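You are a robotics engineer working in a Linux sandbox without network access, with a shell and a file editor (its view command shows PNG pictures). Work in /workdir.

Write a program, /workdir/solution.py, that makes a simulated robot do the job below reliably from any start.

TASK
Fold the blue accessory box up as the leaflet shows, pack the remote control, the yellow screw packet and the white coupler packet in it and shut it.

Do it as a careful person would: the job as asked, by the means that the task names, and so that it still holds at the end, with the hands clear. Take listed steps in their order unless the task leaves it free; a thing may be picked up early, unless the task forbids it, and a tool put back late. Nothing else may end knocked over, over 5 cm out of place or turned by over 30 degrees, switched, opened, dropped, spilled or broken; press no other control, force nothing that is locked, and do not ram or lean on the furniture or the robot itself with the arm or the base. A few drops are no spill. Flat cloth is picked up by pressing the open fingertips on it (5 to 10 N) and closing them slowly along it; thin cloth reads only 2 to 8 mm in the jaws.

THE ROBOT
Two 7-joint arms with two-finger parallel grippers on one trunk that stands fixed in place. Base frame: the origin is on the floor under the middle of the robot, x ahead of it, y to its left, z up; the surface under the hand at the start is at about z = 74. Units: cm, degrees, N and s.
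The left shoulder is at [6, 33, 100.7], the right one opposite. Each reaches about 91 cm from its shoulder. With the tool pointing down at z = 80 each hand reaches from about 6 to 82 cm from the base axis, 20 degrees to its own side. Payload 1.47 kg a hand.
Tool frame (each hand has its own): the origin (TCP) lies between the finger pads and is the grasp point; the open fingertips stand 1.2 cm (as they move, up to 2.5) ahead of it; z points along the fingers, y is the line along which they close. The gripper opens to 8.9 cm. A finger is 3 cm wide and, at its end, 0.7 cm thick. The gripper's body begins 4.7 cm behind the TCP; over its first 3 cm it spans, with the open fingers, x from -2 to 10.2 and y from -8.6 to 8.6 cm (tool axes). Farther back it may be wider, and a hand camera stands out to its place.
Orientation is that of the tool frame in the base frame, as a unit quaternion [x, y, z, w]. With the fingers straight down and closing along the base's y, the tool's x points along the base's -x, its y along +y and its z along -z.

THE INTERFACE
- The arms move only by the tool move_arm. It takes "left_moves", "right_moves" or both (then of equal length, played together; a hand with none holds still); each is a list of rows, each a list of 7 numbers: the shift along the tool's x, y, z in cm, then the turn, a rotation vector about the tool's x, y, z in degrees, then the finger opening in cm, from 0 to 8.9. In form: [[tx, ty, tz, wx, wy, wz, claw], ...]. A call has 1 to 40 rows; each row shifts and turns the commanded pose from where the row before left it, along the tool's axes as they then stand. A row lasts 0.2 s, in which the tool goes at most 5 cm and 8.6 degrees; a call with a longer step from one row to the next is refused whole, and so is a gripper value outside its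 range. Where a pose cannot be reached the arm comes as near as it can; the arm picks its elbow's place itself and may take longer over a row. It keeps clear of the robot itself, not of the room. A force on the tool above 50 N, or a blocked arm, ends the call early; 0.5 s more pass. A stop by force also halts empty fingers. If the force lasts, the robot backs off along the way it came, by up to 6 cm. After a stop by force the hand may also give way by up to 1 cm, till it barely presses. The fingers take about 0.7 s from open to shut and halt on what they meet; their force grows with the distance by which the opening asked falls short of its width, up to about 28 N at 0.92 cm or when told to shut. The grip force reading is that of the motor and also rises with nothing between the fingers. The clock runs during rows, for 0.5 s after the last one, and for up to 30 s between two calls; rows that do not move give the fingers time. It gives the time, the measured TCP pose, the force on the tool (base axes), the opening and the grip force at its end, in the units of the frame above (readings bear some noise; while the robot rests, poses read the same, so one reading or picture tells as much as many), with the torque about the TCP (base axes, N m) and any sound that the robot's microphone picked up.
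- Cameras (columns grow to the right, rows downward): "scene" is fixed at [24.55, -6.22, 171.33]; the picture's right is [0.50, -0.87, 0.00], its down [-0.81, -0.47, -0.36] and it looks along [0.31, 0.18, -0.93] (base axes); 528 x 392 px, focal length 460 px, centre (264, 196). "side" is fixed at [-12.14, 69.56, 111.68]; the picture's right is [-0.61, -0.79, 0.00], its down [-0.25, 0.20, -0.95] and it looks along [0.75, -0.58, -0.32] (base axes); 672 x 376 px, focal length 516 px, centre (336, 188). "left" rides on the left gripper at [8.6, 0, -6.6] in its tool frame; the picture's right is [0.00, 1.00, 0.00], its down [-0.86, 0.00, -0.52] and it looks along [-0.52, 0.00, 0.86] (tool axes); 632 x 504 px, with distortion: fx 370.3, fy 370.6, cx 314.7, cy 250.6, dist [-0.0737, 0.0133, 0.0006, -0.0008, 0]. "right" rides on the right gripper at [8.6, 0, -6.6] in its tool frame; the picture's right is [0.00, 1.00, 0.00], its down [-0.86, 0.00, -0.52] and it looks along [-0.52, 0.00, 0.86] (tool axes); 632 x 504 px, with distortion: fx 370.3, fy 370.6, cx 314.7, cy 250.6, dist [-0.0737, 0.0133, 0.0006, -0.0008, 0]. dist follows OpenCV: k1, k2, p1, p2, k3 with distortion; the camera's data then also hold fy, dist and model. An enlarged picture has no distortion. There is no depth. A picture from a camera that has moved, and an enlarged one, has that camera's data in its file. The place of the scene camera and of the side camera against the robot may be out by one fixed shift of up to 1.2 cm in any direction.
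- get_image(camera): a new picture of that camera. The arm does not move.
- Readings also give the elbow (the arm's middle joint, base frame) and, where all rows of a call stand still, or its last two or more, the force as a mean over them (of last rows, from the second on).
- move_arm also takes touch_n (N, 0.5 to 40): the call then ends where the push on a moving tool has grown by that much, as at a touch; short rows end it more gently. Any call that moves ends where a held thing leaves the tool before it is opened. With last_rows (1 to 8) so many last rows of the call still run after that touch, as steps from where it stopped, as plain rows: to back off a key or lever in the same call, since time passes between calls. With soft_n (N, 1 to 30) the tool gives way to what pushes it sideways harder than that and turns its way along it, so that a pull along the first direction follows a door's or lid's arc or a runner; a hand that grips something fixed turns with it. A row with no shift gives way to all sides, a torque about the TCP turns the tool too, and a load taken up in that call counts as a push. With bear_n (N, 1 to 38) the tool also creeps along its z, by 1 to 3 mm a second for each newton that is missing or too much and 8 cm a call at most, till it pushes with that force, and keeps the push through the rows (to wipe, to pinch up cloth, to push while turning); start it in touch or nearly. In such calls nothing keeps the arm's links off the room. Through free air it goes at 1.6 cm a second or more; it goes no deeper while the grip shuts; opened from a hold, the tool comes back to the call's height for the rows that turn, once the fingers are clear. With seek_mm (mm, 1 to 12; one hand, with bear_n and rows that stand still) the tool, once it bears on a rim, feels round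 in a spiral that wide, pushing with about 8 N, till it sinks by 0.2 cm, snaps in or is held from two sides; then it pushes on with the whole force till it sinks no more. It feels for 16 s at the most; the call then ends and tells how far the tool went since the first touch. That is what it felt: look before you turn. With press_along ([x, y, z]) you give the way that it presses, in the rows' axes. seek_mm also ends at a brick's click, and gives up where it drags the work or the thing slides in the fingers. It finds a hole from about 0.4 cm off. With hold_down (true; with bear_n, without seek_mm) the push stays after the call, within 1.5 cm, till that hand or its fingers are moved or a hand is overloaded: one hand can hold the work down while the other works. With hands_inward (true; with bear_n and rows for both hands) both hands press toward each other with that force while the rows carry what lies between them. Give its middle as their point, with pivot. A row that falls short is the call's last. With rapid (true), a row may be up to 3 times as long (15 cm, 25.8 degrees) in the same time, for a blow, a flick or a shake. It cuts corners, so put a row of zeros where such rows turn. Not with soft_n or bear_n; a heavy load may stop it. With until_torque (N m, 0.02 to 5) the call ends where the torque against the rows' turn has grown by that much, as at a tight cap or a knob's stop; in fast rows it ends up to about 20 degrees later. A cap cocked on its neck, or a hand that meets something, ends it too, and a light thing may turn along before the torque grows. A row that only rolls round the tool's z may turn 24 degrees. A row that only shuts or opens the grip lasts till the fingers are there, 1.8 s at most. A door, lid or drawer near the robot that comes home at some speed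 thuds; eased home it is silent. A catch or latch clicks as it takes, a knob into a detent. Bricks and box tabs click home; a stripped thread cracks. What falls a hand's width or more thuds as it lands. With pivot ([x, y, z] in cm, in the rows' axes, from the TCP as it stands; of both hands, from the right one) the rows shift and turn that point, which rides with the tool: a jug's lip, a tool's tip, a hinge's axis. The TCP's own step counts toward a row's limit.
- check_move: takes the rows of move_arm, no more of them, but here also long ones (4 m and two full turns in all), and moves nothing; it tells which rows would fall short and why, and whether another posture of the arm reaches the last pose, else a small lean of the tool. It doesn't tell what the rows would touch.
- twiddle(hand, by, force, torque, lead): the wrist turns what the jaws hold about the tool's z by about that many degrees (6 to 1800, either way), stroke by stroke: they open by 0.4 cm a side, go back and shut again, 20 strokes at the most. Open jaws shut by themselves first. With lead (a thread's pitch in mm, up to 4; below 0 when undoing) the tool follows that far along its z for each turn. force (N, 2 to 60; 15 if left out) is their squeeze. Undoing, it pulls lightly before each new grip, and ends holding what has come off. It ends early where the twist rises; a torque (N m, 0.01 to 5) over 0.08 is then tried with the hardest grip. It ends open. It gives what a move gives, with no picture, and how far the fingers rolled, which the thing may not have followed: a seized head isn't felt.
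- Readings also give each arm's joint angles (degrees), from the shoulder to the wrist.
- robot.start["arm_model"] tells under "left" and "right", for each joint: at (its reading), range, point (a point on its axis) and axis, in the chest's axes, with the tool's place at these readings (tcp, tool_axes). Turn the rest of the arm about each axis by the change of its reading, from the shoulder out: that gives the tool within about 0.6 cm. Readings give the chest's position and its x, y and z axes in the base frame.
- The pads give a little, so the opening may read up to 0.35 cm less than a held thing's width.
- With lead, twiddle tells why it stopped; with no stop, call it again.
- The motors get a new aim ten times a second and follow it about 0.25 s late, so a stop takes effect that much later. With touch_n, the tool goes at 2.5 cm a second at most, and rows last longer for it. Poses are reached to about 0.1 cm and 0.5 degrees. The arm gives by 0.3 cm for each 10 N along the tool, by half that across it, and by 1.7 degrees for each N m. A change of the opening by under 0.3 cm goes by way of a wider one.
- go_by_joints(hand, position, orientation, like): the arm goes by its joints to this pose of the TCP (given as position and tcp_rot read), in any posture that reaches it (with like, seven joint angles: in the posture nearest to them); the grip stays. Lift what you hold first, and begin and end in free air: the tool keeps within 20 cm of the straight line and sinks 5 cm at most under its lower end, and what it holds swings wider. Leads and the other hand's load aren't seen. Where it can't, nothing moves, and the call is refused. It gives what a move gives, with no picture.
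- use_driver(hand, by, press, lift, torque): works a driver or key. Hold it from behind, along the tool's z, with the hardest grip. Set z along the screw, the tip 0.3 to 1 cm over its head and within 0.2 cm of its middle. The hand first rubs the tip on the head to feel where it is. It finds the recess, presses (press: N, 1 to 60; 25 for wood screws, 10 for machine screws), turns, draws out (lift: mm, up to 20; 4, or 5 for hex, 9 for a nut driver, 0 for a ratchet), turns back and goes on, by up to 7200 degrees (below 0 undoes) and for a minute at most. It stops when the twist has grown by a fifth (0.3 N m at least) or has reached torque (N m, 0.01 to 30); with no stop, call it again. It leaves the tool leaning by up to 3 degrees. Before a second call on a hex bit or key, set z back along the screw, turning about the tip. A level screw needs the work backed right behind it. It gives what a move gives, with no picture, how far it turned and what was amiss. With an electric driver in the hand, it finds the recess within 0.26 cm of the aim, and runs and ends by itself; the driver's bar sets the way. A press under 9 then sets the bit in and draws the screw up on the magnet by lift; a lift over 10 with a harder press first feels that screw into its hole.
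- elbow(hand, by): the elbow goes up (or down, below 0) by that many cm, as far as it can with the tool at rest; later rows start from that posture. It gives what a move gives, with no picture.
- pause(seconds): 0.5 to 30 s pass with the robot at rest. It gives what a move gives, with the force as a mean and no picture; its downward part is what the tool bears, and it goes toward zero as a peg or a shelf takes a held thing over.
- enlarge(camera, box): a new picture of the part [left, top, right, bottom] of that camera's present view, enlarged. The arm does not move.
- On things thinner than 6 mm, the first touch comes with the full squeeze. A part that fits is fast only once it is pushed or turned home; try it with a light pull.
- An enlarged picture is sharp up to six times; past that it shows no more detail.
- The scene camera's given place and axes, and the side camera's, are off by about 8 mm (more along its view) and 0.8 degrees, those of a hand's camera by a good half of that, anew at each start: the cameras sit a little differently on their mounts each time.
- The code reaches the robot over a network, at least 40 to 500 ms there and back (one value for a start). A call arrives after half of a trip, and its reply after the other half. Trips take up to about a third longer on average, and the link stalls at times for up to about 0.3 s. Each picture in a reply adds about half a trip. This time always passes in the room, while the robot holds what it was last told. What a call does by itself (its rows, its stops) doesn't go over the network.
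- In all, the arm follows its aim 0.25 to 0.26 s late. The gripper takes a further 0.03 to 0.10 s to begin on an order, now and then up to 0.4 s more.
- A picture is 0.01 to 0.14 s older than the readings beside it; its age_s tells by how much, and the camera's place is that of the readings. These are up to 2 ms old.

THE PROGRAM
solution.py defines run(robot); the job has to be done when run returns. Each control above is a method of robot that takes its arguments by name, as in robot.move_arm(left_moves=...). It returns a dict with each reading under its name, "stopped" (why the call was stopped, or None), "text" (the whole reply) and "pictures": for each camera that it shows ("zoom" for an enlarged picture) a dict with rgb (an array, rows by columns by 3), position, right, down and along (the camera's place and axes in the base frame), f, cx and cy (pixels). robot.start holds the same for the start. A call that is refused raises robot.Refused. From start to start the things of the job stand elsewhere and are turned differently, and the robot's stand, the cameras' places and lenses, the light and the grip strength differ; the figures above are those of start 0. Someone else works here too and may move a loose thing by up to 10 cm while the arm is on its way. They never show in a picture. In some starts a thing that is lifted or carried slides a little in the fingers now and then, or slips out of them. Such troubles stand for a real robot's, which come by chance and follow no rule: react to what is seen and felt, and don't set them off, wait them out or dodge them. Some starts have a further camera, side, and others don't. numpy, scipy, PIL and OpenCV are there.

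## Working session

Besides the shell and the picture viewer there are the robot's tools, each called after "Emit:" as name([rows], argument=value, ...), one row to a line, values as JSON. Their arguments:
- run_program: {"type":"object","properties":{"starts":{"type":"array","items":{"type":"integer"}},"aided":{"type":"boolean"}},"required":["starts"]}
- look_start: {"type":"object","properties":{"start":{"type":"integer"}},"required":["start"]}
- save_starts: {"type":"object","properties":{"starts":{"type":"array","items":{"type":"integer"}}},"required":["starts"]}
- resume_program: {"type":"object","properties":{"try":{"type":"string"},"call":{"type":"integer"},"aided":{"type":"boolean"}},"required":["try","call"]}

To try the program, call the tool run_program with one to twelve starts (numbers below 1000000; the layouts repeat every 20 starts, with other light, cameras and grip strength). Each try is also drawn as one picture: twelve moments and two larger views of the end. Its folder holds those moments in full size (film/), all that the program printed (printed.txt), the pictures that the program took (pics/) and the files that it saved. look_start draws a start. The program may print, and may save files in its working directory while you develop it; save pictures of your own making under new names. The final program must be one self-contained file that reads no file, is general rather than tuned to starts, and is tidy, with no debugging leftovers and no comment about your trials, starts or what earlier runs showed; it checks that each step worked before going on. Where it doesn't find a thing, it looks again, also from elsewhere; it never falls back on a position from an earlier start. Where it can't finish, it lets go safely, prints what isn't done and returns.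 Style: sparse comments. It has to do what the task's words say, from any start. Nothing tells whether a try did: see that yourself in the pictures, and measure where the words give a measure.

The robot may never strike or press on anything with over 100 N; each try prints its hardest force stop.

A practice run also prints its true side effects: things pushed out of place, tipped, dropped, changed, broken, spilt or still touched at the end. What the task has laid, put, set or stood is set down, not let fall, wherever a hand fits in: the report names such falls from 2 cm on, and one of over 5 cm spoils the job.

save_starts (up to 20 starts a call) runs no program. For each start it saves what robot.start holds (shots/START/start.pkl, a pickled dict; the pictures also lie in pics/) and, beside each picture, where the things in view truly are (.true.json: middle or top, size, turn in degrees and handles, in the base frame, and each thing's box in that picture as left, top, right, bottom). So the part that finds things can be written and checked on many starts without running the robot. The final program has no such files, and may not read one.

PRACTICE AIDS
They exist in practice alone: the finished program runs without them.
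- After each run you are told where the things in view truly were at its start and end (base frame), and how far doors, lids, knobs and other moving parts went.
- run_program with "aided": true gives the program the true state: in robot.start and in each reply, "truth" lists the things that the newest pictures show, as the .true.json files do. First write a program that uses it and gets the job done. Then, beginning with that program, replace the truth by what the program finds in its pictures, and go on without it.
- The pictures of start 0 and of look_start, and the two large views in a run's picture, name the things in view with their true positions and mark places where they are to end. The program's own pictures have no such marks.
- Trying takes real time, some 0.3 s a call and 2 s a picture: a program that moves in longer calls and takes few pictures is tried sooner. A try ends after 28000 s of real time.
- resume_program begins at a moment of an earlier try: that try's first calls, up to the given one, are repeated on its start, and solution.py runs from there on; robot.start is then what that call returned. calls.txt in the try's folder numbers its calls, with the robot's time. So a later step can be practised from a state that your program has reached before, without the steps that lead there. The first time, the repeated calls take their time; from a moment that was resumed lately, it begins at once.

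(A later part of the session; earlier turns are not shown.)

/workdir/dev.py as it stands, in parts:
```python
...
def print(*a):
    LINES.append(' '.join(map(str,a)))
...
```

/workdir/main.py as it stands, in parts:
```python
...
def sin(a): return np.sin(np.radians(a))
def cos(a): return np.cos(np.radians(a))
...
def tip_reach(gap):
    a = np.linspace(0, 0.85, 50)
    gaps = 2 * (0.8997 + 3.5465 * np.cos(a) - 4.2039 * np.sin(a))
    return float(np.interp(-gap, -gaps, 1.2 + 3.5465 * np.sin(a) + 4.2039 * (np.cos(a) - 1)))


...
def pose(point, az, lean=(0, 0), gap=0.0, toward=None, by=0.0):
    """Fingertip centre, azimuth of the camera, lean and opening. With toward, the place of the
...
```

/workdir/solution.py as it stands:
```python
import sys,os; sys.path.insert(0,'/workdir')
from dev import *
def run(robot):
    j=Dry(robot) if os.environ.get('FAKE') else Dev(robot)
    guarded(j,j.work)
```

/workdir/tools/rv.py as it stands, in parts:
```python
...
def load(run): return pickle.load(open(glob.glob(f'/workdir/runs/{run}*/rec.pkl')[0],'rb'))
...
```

View /tmp/m.png

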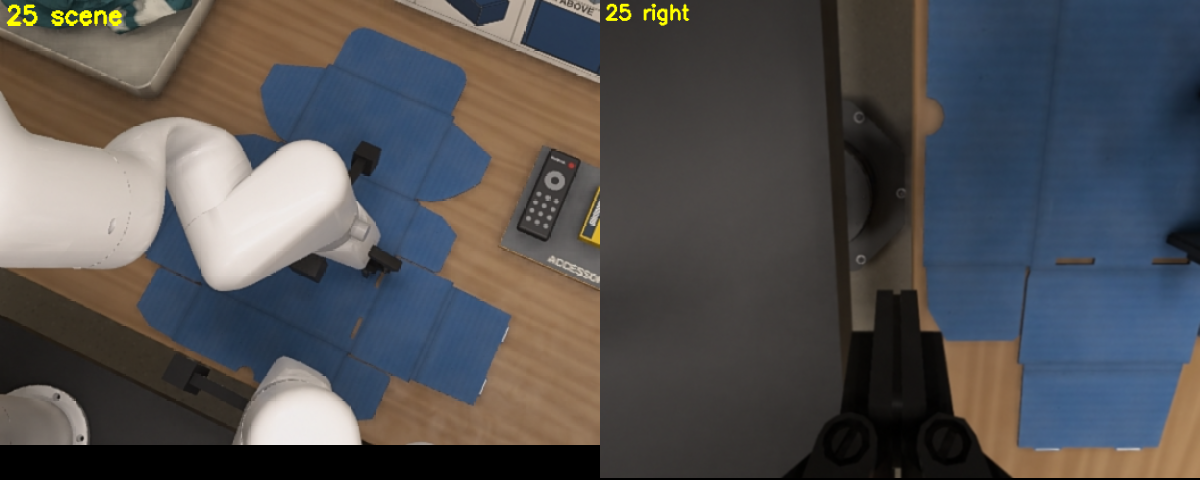

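```bash
cd /workdir && python - <<'EOF'
import pickle,glob,numpy as np
o=[]
for f in sorted(glob.glob('runs/04[89]*/log.pkl')):
    for e in pickle.load(open(f,'rb'))[1:]:
        if e[1].get('bear_n')==4: o.append(f"{f[7:8]}_{f.split('start')[1].split('/')[0]}:{e[2]['right_position'][2]:.2f}/{e[2]['right_ft_force'][2]:.0f}")
print(*o)
EOF
python -c "
from main import *
q=pose([0,0,1.1*sin(15)],90,(0,-15)); print(74+q[2]+tip_reach(0)*cos(15))"
echo ==3; grep -A40 'goods: yel' runs/049_start3/dbg.txt | tail -n +42 | cut -c1-200 | head -50; echo ==11;  grep -A50 'stowed: rem' runs/049_start11/dbg.txt | cut -c1-170
```

```text
8_0:76.72/4 8_12:76.74/4 8_14:76.72/3 8_18:75.45/-0 8_2:76.75/6 8_5:76.75/4 8_7:76.74/4 8_9:76.72/4 9_1:76.73/4 9_10:76.75/5 9_11:76.75/4 9_13:76.72/5 9_3:76.73/3 9_4:75.71/0 9_4:75.66/3 9_4:75.65/2 9_4:75.67/-0 9_6:75.73/0 9_8:76.74/3
76.63674878949584
==3
--
[213] goods: yel e[0.1 0.3 0.  0.5] whi e[0.1 0.3 0.  0.5] rem e[0.  0.2 0.  0.5]
[215] found: yel e[0.1 0.1 0.  0.5]
[218] gripped: r[ 19.  -23.6   2.2] F[ 0. -0. -0.] g4.60 22N 
   >> 219 heard: thud stopped in row 30 (right hand): the held thing left the tool
[221] stowed: yel NONE[ 40.5   6.6  74.  176. ]
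[224] goods: yel e[-0.1 -0.1  1.   0.5]
[226] found: yel e[0.2 0.1 0.  0.5]
[230] found: yel NONE[ 40.1   6.2  74.  173. ]
[233] goods: yel e[-0.  -0.1  1.   0.5]
[235] found: yel e[0.2 0.1 0.  0.5]
[239] found: yel e[0.2 0.1 0.  0.5]
[243] found: yel e[0.2 0.1 0.  0.5]
[247] found: yel e[0.2 0.1 0.  0.5]
[251] found: yel e[0.2 0.1 0.  0.5]
[255] found: yel e[0.2 0.1 0.  0.5]
GIVEUP the yellow screw packet could not be picked up
t 606.1 real 1201
==11
[217] stowed: rem [0.6  0.06 0.3 ] az1 e[0.2 0.1 0.  0.5]
[221] look: [45.6 14.5  2. ] sh[0.2 0.2] e[ 1.44 -0.07 -0.01] OFF
[224] look: [45.6 14.5  2.1] sh[0.3 0.5] e[ 1.35 -0.11  0.07] OFF fw=75.4/86! bw=80.7/86!
[226] pinched: l[-6.1  3.   3.5] F[-0. -1.  1.] g0.28 25N fw=89
[231] flap held: r[10.3 -4.5 23.5] F[-1. -0.  1.] g0.30 26N fw=90 bw=84 l=-7
[237] wing over: r[ 8.  -5.3 14.2] F[ 0. -2.  1.] g1.45 0N rlw=50 l=4 tf=56 box[-0.2  0.4  0.9]
[247] look: [45.4 14.6  2.2] sh[0.5 0.3 0.7] e[ 0.02 -0.16  0.19] l=-14.2/2! tf=84.3/50! rlw=106.9/29!
[252] look: [45.6 14.7  2.3] sh[0.4 0.6] e[ 0.23 -0.13  0.31] fw=92.4/90 l=-14.9/-2! tf=85.3/105! rlw=106.9/29!
[254] pinched: r[-6.1 -3.1  3.4] F[-1.  0.  2.] g0.26 25N 
[260] wing over: l[ 6.1  5.2 14.5] F[-1.  1. -0.] g1.21 1N llw=169 tf=62
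[270] look: [45.6 14.7  2.3] sh[0.8 0.5 0. ] e[-0.   -0.18  0.29] l=-9.5/-1 tf=83.9/62! llw=90.1/91
[273] backed: l[8.  7.2 5.8] F[ 0. -0.  1.] g0.00 
[275] caught: r[ 5.2 -1.9 18.5] F[-1.  1.  4.] g5.21 1N tf=106 l=5
[276] lid: r[-0.9 -1.9 12.5] F[ 4. -0.  8.] g5.46 6N tf=125 l=33 rlw=18 rwt=94
[277] lid: r[-1.6 -1.9 10.3] F[1. 1. 6.] g5.94 4N l=47 rlw=4
[278] lid: r[-1.9 -2.   9.4] F[-1.  1.  3.] g5.84 2N l=56 rlw=-2 box[-0.7  0.1 -0.3]
[279] lid: r[-2.8 -2.   8.8] F[1. 0. 4.] g5.56 5N l=62 rlw=-7 riw=85 box[-1.3  0.1 -0.3]
[280] lid down: r[-3.7 -1.9  8.6] F[ 2. -1.  6.] g7.48 3N tf=110 l=60 fw=87 box[-1.6  0.1 -0.3]
[281] lid down: r[-4.  -1.9  8.1] F[-1. -2.  8.] g7.72 6N l=67 fw=89 rlw=-11 box[-1.6  0.1 -0.3]
[282] lid down: r[-4.2 -1.8  7.6] F[-4. -4. 12.] g7.85 9N l=73 rlw=-15 box[-1.6  0.1 -0.3]
[283] lid down: r[-4.3 -1.8  7.2] F[-3. -6. 17.] g7.86 11N tf=118 l=77 fw=91 rlw=-18 box[-1.5  0.2 -0.3]
   >> 284 stopped in row 3 (right hand): the held thing left the tool
[293] look: [44.6 14.3  3.2] sh[0.5 0.4 0.6] e[-0.02 -0.14  0.17] fw=93.4/90 l=75.3/62! tf=93.3/107! rlw=107.2/-7! rwt=83.0/95! riw=97.0/85!
[295] lid felt: r[-4.  0.  8.] F[1. 1. 2.] g0.00 l=87 tf=93 fw=89 rlw=-25
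[301] lid pressed: r[-4.1  0.2  7.6] F[-3. -6. 14.] g0.00 
[303] lid felt: r[-3.7  0.   7.6] F[-0.  0.  1.] g0.00 
t 689.7 real 1434
```

```bash
cd /workdir && grep -B14 'stowed: rem' runs/049_start11/dbg.txt | cut -c1-170; python tools/rv.py 049_start11 221 224 247
```

```text
[180] held: yel [-1.37  2.68  9.22] az-1 e[-0.   0.1 -0.5 -0.4]
[182] down: r[0.4 2.5 1.6] F[ 0. -2.  2.] g4.59 25N  box[-1.2  0.1 -0.6]
[186] stowed: yel [0.39 5.33 0.3 ] az-4 e[ 0.   0.1  0.  -0.5]
[188] found: whi e[0.1 0.1 0.  0.5]
[191] gripped: r[ 22.4 -38.1   2.1] F[-0. -0. -0.] g4.10 24N  box[-1.1  0.4 -0.6]
[196] look: [44.1 15.1  0.5] sh[0.4 0.2 0.3] e[1.45 0.04 0.49] OFF fw=74.0/86! bw=78.5/86!
[196] held: whi [-0.71 -2.6   9.62] az1 e[-0.   0.  -0.1  0.5]
[198] down: r[ 0.4 -2.3  1.3] F[1. 1. 1.] g4.10 24N  box[-1.6 -0.1 -0.5]
[202] stowed: whi [ 0.02 -5.87  0.3 ] az1 e[0.1 0.1 0.  0.5]
[204] found: rem e[0.2 0.1 0.  0.5]
[207] gripped: r[ 21.9 -23.6   2.2] F[-0. -0. -1.] g4.02 26N  box[-1.6 -0.5  0.5]
[212] look: [44.3 14.7  0.4] sh[0.2 0.2 0.2] e[1.57 0.04 0.37] OFF fw=73.7/86! bw=78.8/86!
[212] held: rem [-0.32  0.4   9.27] az1 e[-0.   0.  -0.3  1.4]
[214] down: r[ 0.7 -0.   2.5] F[-0.  1.  0.] g4.02 26N  box[-0.1 -0.2  1.6]
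[217] stowed: rem [0.6  0.06 0.3 ] az1 e[0.2 0.1 0.  0.5]
```

View /tmp/m.png

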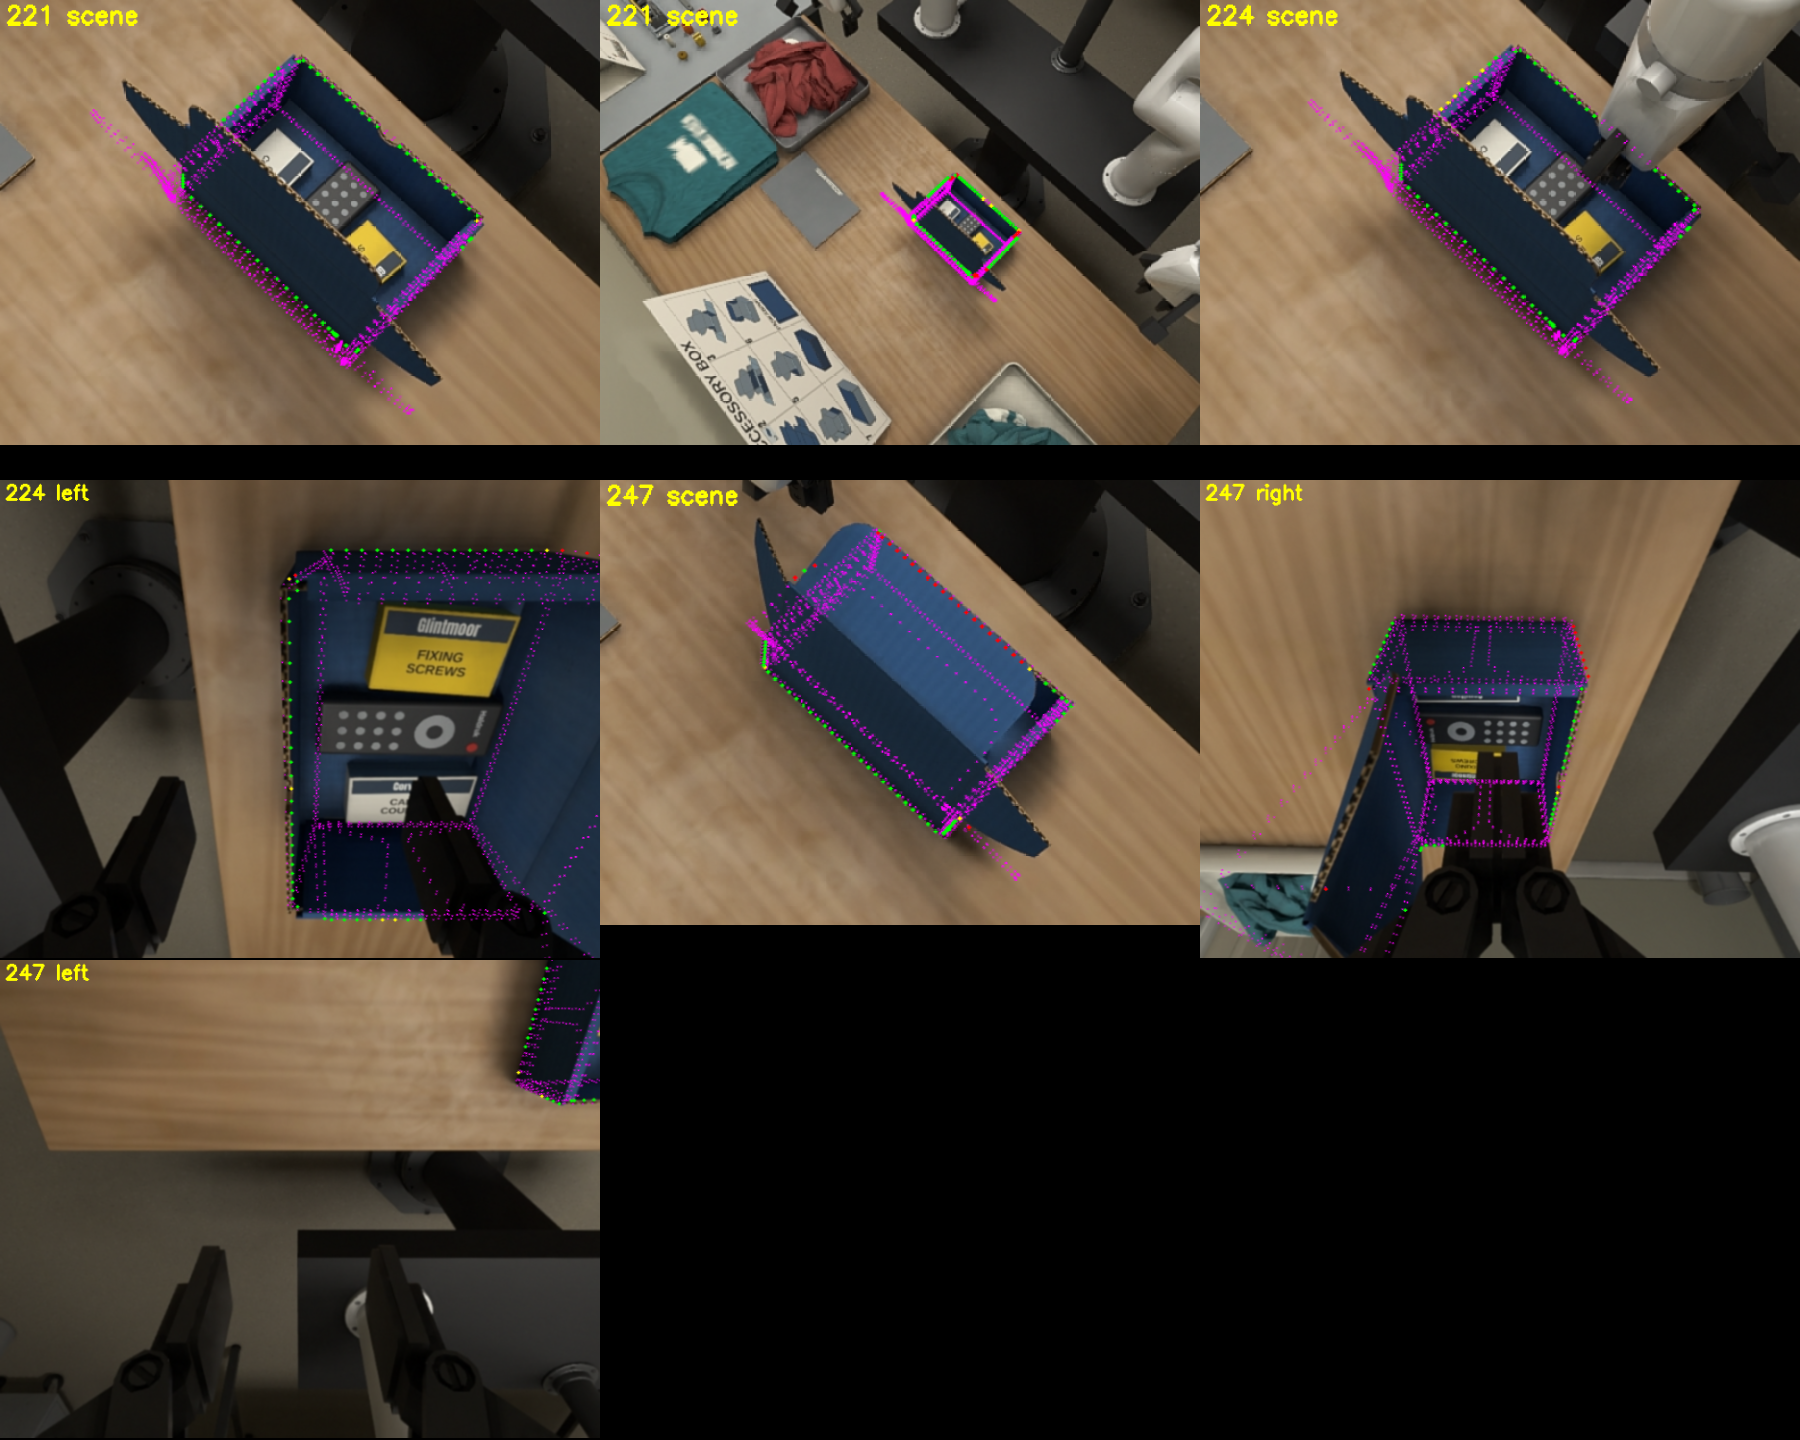

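```bash
cd /workdir && grep -E 'look' runs/049_start11/dbg.txt | cut -c1-170 | sed -n 7,14p; python tools/rv.py 049_start11 168 180;  python - <<'EOF'
import re,glob
for f in sorted(glob.glob('/workdir/runs/049*/dbg.txt')):
    L=[l for l in open(f) if 'look' in l]
    print(f[14:25],len(L),[re.sub(r' look: \[.*?\]| e\[.*?\]|\S+=\S+[^!\s](?=\s)','',l).strip()[:70] for l in L if '!' in l or 'OFF' in l][:9] if '11' not in f else '')
EOF
```

```text
[83] look: [43.  14.  -0.3] sh[0.9 0.6 0.4] e[0.12 0.01 0.75] bw=63.6/63
[102] look: [43.  14.  -0.2] sh[0.8 0.7 0.5] e[ 0.07  0.03 -0.22] rfe=92.5/92 rbe=87.4/85
[120] look: [42.6 13.9 -0.8] sh[0.7 0.6 0.7] e[ 0.11 -0.05  0.25] fw=87.9/89 bw=90.5/89
[132] look: [42.4 13.7  0.4] sh[0.8 0.6 0.8] e[ 0.06 -0.1   0.39] lfe=80.8/80 lbe=89.5/nan rbe=85.1/91
[170] look: [42.7 14.6  0.5] sh[0.5] e[ 0.07 -0.08  0.47] bw=74.5/nan
[180] look: [43.7 14.7  0.6] sh[0.6 0.3] e[1.09 0.05 0.57] OFF fw=77.0/86! bw=77.3/86!
[196] look: [44.1 15.1  0.5] sh[0.4 0.2 0.3] e[1.45 0.04 0.49] OFF fw=74.0/86! bw=78.5/86!
[212] look: [44.3 14.7  0.4] sh[0.2 0.2 0.2] e[1.57 0.04 0.37] OFF fw=73.7/86! bw=78.8/86!
049_start1/ 20 []
049_start10 22 []
049_start11 20 
049_start13 20 []
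049_start3/ 15 []
049_start4/ 16 []
049_start6/ 8 []
049_start8/ 20 []
```

View /tmp/m.png

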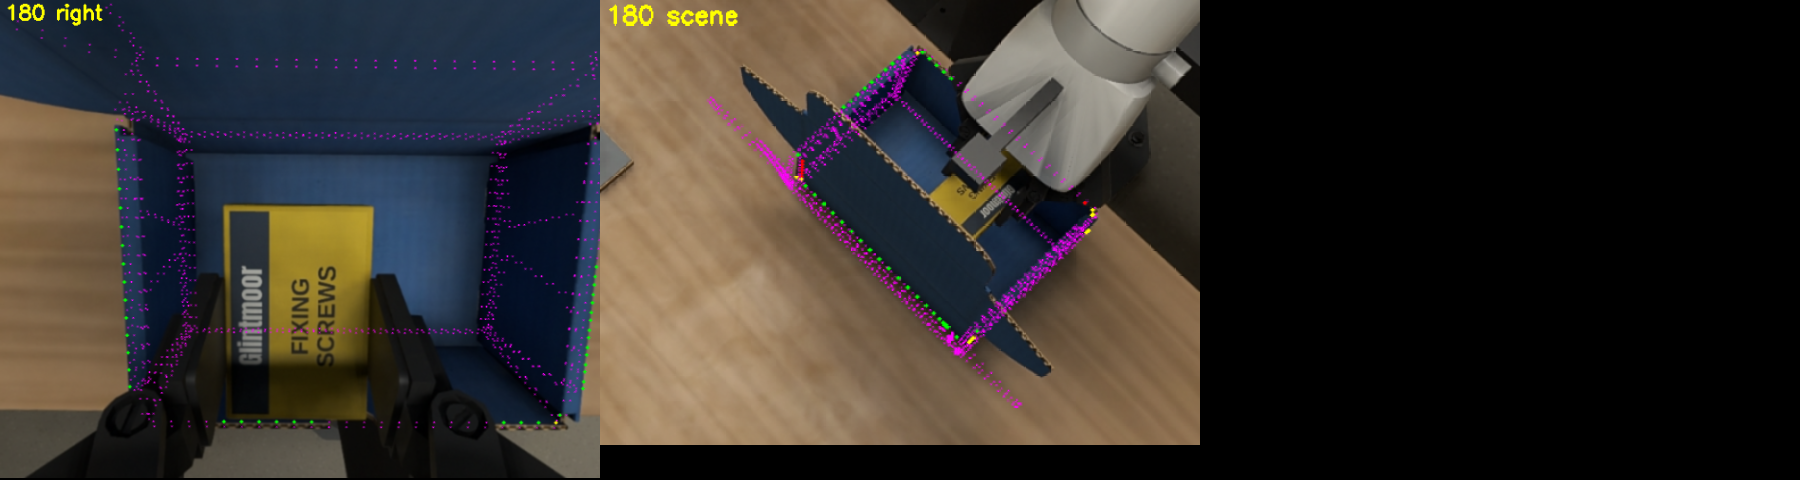

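```bash
cd /workdir && wc -l p0.py p1.py p2.py p3.py dev.py solution.py && cat p0.py p2.py
```

```text
   84 p0.py
  305 p1.py
  133 p2.py
  692 p3.py
  105 dev.py
    5 solution.py
 1324 total
import re
from contextlib import suppress

import cv2
import numpy as np
from scipy.ndimage import gaussian_filter
from scipy.spatial.transform import Rotation as Rot

X, Y, Z = np.eye(3)
HAND = {1: 'left', -1: 'right'}
TABLE = 74.0
CARD, HALF_U, HALF_V = 0.3, 6.15, 9.83
FRONT_H, BACK_H, LID = 7.25, 7.3, 11.95
FINGER, RIB, STIFF = 0.7, 1.4, 16
HOME = {1: [38, 46, 103], -1: [40, -30, 103]}
LENS = np.array([8.6, 0, -6.6])
GOODS = {'yellow screw packet': (7.0, 4.6, 1.6), 'white coupler packet': (8.4, 4.2, 1.7), 'remote control': (11.0, 4.0, 1.6)}
RED_KEY = 4.1 - 1.1j


def sin(a): return np.sin(np.radians(a))
def cos(a): return np.cos(np.radians(a))
def unit(a): return np.asarray(a, float) / np.linalg.norm(a)
def rot(axis, deg): return Rot.from_rotvec(unit(axis) * deg, degrees=True).as_matrix()


def tip_reach(gap):
    a = np.linspace(0, 0.85, 50)
    gaps = 2 * (0.8997 + 3.5465 * np.cos(a) - 4.2039 * np.sin(a))
    return float(np.interp(-gap, -gaps, 1.2 + 3.5465 * np.sin(a) + 4.2039 * (np.cos(a) - 1)))


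def tool_axes(az, lean):
    down = np.array([[cos(az), sin(az), 0], [sin(az), -cos(az), 0], [0, 0, -1]])
    return Rot.from_rotvec([-lean[1], lean[0], 0], degrees=True).as_matrix() @ down


def tool_angles(R, mid):
    up = -R[:, 2]
    lean = up[:2] / max(np.hypot(*up[:2]), 1e-9) * np.degrees(np.arctan2(np.hypot(*up[:2]), up[2]))
    x = Rot.from_rotvec([lean[1], -lean[0], 0], degrees=True).apply(R[:, 0])
    return (np.degrees(np.arctan2(x[1], x[0])) - mid + 180) % 360 + mid - 180, lean


def pose(point, az, lean=(0, 0), gap=0.0, toward=None, by=0.0):
    """Fingertip centre, azimuth of the camera, lean and opening. With toward, the place of the
    fingertips that lies by that much along the closing line goes to the point."""
    p = np.array(point, float)
    if toward is not None:
        y = tool_axes(az, lean)[:, 1]
        p -= y * by * np.sign(y @ toward)
    return np.array([*p, az, *lean, gap], float)


def moved(q, du=0.0, dv=0.0, dz=0.0, z=None, gap=None):
    q = q + [du, dv, dz, 0, 0, 0, 0]
    q[2] = q[2] if z is None else z
    q[6] = q[6] if gap is None else gap
    return q


def drawn_back(q, by, gap=None):
    return moved(q, *(-by * tool_axes(q[3], q[4:6])[:, 2]), gap=gap)


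def turned(q, point, axis, deg):
    R = rot(axis, deg)
    az, lean = tool_angles(R @ tool_axes(q[3], q[4:6]), q[3])
    return pose(point + R @ (q[:3] - point), az, lean, q[6])


def mirror(az, side):
    return az if side > 0 else 360 - az


def peek(target, az, lean, distance, gap=8.9):
    """The hand's pose from which its camera sees the target, clear of the fingers."""
    return pose(target - tool_axes(az, lean) @ (LENS + distance * unit([-0.4, 0, 0.92]) - tip_reach(gap) * Z), az, lean, gap)


class GiveUp(Exception):
    pass


def in_rows(paths, step, turn):
    """Cuts the hands' paths into an equal number of short steps."""
    track = {s: [] for s in paths}
    for i in range(1, max(map(len, paths.values()))):
        legs = {s: (path[min(i - 1, len(path) - 1)], path[min(i, len(path) - 1)]) for s, path in paths.items()}
        n = 1
        for a, b in legs.values():
            way, angle = np.linalg.norm((b - a)[:3]), abs(b[3] - a[3]) + np.linalg.norm((b - a)[4:6])
            n = max(n, way / step, angle / turn, (way + abs(tip_reach(b[6]) - tip_reach(a[6]))) / 4.4)
        n = int(np.ceil(n - 1e-6))
        for s, (a, b) in legs.items():
            for k in range(1, n + 1):
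                q = a + (b - a) * k / n
                # The gripper takes smaller changes by way of a wider opening.
                if abs(b[6] - a[6]) < 0.31 * n:
                    q[6] = a[6] + np.clip(b[6] - a[6], -0.31 * k, 0.31 * k)
                track[s].append(q)
    return track


class Arms:
    """Moves the fingertips through poses given in the box's frame: u to the lid, v to the left, z up from the table."""

    def __init__(self, robot):
        self.robot, self.last, self.clicks = robot, robot.start, 0
        self.origin, self.axes = TABLE * Z, np.eye(3)
        self.p, self.R, self.gap, self.adrift = {}, {}, {}, {}
        for s in HAND:
            self.sync(s)
            gap = self.opening(s)
            self.gap[s] = min(gap, 8.9) if gap > 0.1 else 0.0

    def local(self, point):
        return self.axes.T @ (point - self.origin)

    def sync(self, s):
        self.p[s] = np.array(self.last[HAND[s] + '_position'], float)
        self.R[s] = Rot.from_quat(self.last[HAND[s] + '_tcp_rot']).as_matrix()
        self.adrift[s] = False

    def opening(self, s):
        return self.last[HAND[s] + '_finger_gap']

    def force(self, s):
        return self.axes.T @ self.last.get(HAND[s] + '_mean force', self.last[HAND[s] + '_ft_force'])

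    def at(self, s, measured=False):
        p, R, gap = self.p[s], self.R[s], self.gap[s]
        if measured:
            p, gap = self.last[HAND[s] + '_position'], self.opening(s)
            R = Rot.from_quat(self.last[HAND[s] + '_tcp_rot']).as_matrix()
        az, lean = tool_angles(self.axes.T @ R, 180 + 140 * s)
        return pose(self.local(p + R[:, 2] * tip_reach(gap)), az, lean, gap)

    def row(self, s, q):
        R = self.axes @ tool_axes(q[3], q[4:6])
        p = self.origin + self.axes @ q[:3] - R[:, 2] * tip_reach(q[6])
        row = [*(self.R[s].T @ (p - self.p[s])), *Rot.from_matrix(self.R[s].T @ R).as_rotvec(degrees=True), np.clip(q[6], 0, 8.9)]
        self.p[s], self.R[s], self.gap[s] = p, R, row[6]
        return [round(float(x), 5) for x in row]

    def go(self, paths, step=3.5, turn=8.0, rest=0, holding=False, **options):
        track = in_rows({s: np.vstack([self.at(s), *np.atleast_2d(path)]) for s, path in paths.items()}, step, turn)
        track = {s: rows + rows[-1:] * rest for s, rows in track.items()}
        for first in range(0, max(map(len, track.values())), 40):
            moves = {HAND[s] + '_moves': [self.row(s, q) for q in rows[first:first + 40]] for s, rows in track.items()}
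            self.last = self.robot.move_arm(**moves, **options)
            self.clicks += str(self.last.get('heard')).count('click')
            stop = self.last['stopped'] or ''
            failed = stop or 'out of reach' in self.last['text']
            if failed or 'bear_n' in options:
                for s in track:
                    self.sync(s)
                    self.adrift[s] = True
            # Card that springs off a finger counts as a lost thing, too.
            if 'left the tool' in stop and not holding:
                first += int((re.findall(r'row (\d+)', stop) or [40])[0])
                return self.go({s: rows[first:] or rows[-1:] for s, rows in track.items()}, step, turn, **options)
            if failed:
                return False
        return True

    def free(self, paths, **options):
        """A move that ends in free air, where the commanded pose can be read off again."""
        done = self.go(paths, rest=1, **options)
        for s in paths:
            if self.adrift[s]:
                self.sync(s)
        return done

    def bear(self, s, force, along, path=None, rows=6, **options):
        along = self.R[s].T @ self.axes @ unit(along)
        return self.go({s: self.at(s) if path is None else path}, rest=rows, bear_n=force,
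                       press_along=[float(x) for x in along], **options)

    def reach_height(self, s, z, limit=40):
        """Brings a loaded hand, which gives under its load, to a measured height."""
        for _ in range(5):
            short, force = z - self.at(s, True)[2], self.force(s)[2]
            if abs(short) < 0.06 or (short < 0 and force > limit):
                break
            self.go({s: moved(self.at(s), dz=np.clip(short, -0.3, 0.4) + (short > 0) * max(0, force - 10) / 45)}, step=0.25, rest=2)
        self.sync(s)

    def home(self, s):
        self.last = self.robot.go_by_joints(
            hand=HAND[s], position=HOME[s], like=[0, -27, 0, 132, 0, 75, 0],
            orientation=[float(x) for x in Rot.from_matrix(tool_axes(0, (0, 0))).as_quat()])
        self.sync(s)

    def park(self, s):
        q = self.at(s)
        q = moved(q, z=max(q[2], 13))
        aside = moved(q, dv=s * max(0, 24 - s * q[1]))
        self.free({s: [q, aside, pose(self.local(HOME[s] - 1.5 * Z), mirror(360, s), gap=q[6])]}, step=4.5)
        self.home(s)

    def lift_off(self, s, z=12):
        goal = moved(self.at(s), z=z)
        self.free({s: goal}) or self.free({s: goal})

    def let_go(self, s, gap=5):
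        q = moved(self.at(s), gap=gap)
        self.free({s: [q, moved(q, z=10)]}, step=1.2)

    def hold_down(self, s, u, v, az, gap, lean=(0, 0), force=26, brace=(0, 0)):
        q = pose([u, v, 0.8 + 1.3 * sin(np.hypot(*lean))], az, lean, gap)
        self.free({s: [moved(q, z=max(10, self.at(s)[2])), moved(q, z=3.5), q]})
        self.bear(s, force, -Z, rows=7, hold_down=True)
        slack = np.clip((self.force(s)[:2] + brace) / STIFF, -1.2, 1.2)
        self.bear(s, force, -Z, moved(self.at(s), *slack), rows=2, step=0.25, hold_down=True)
```

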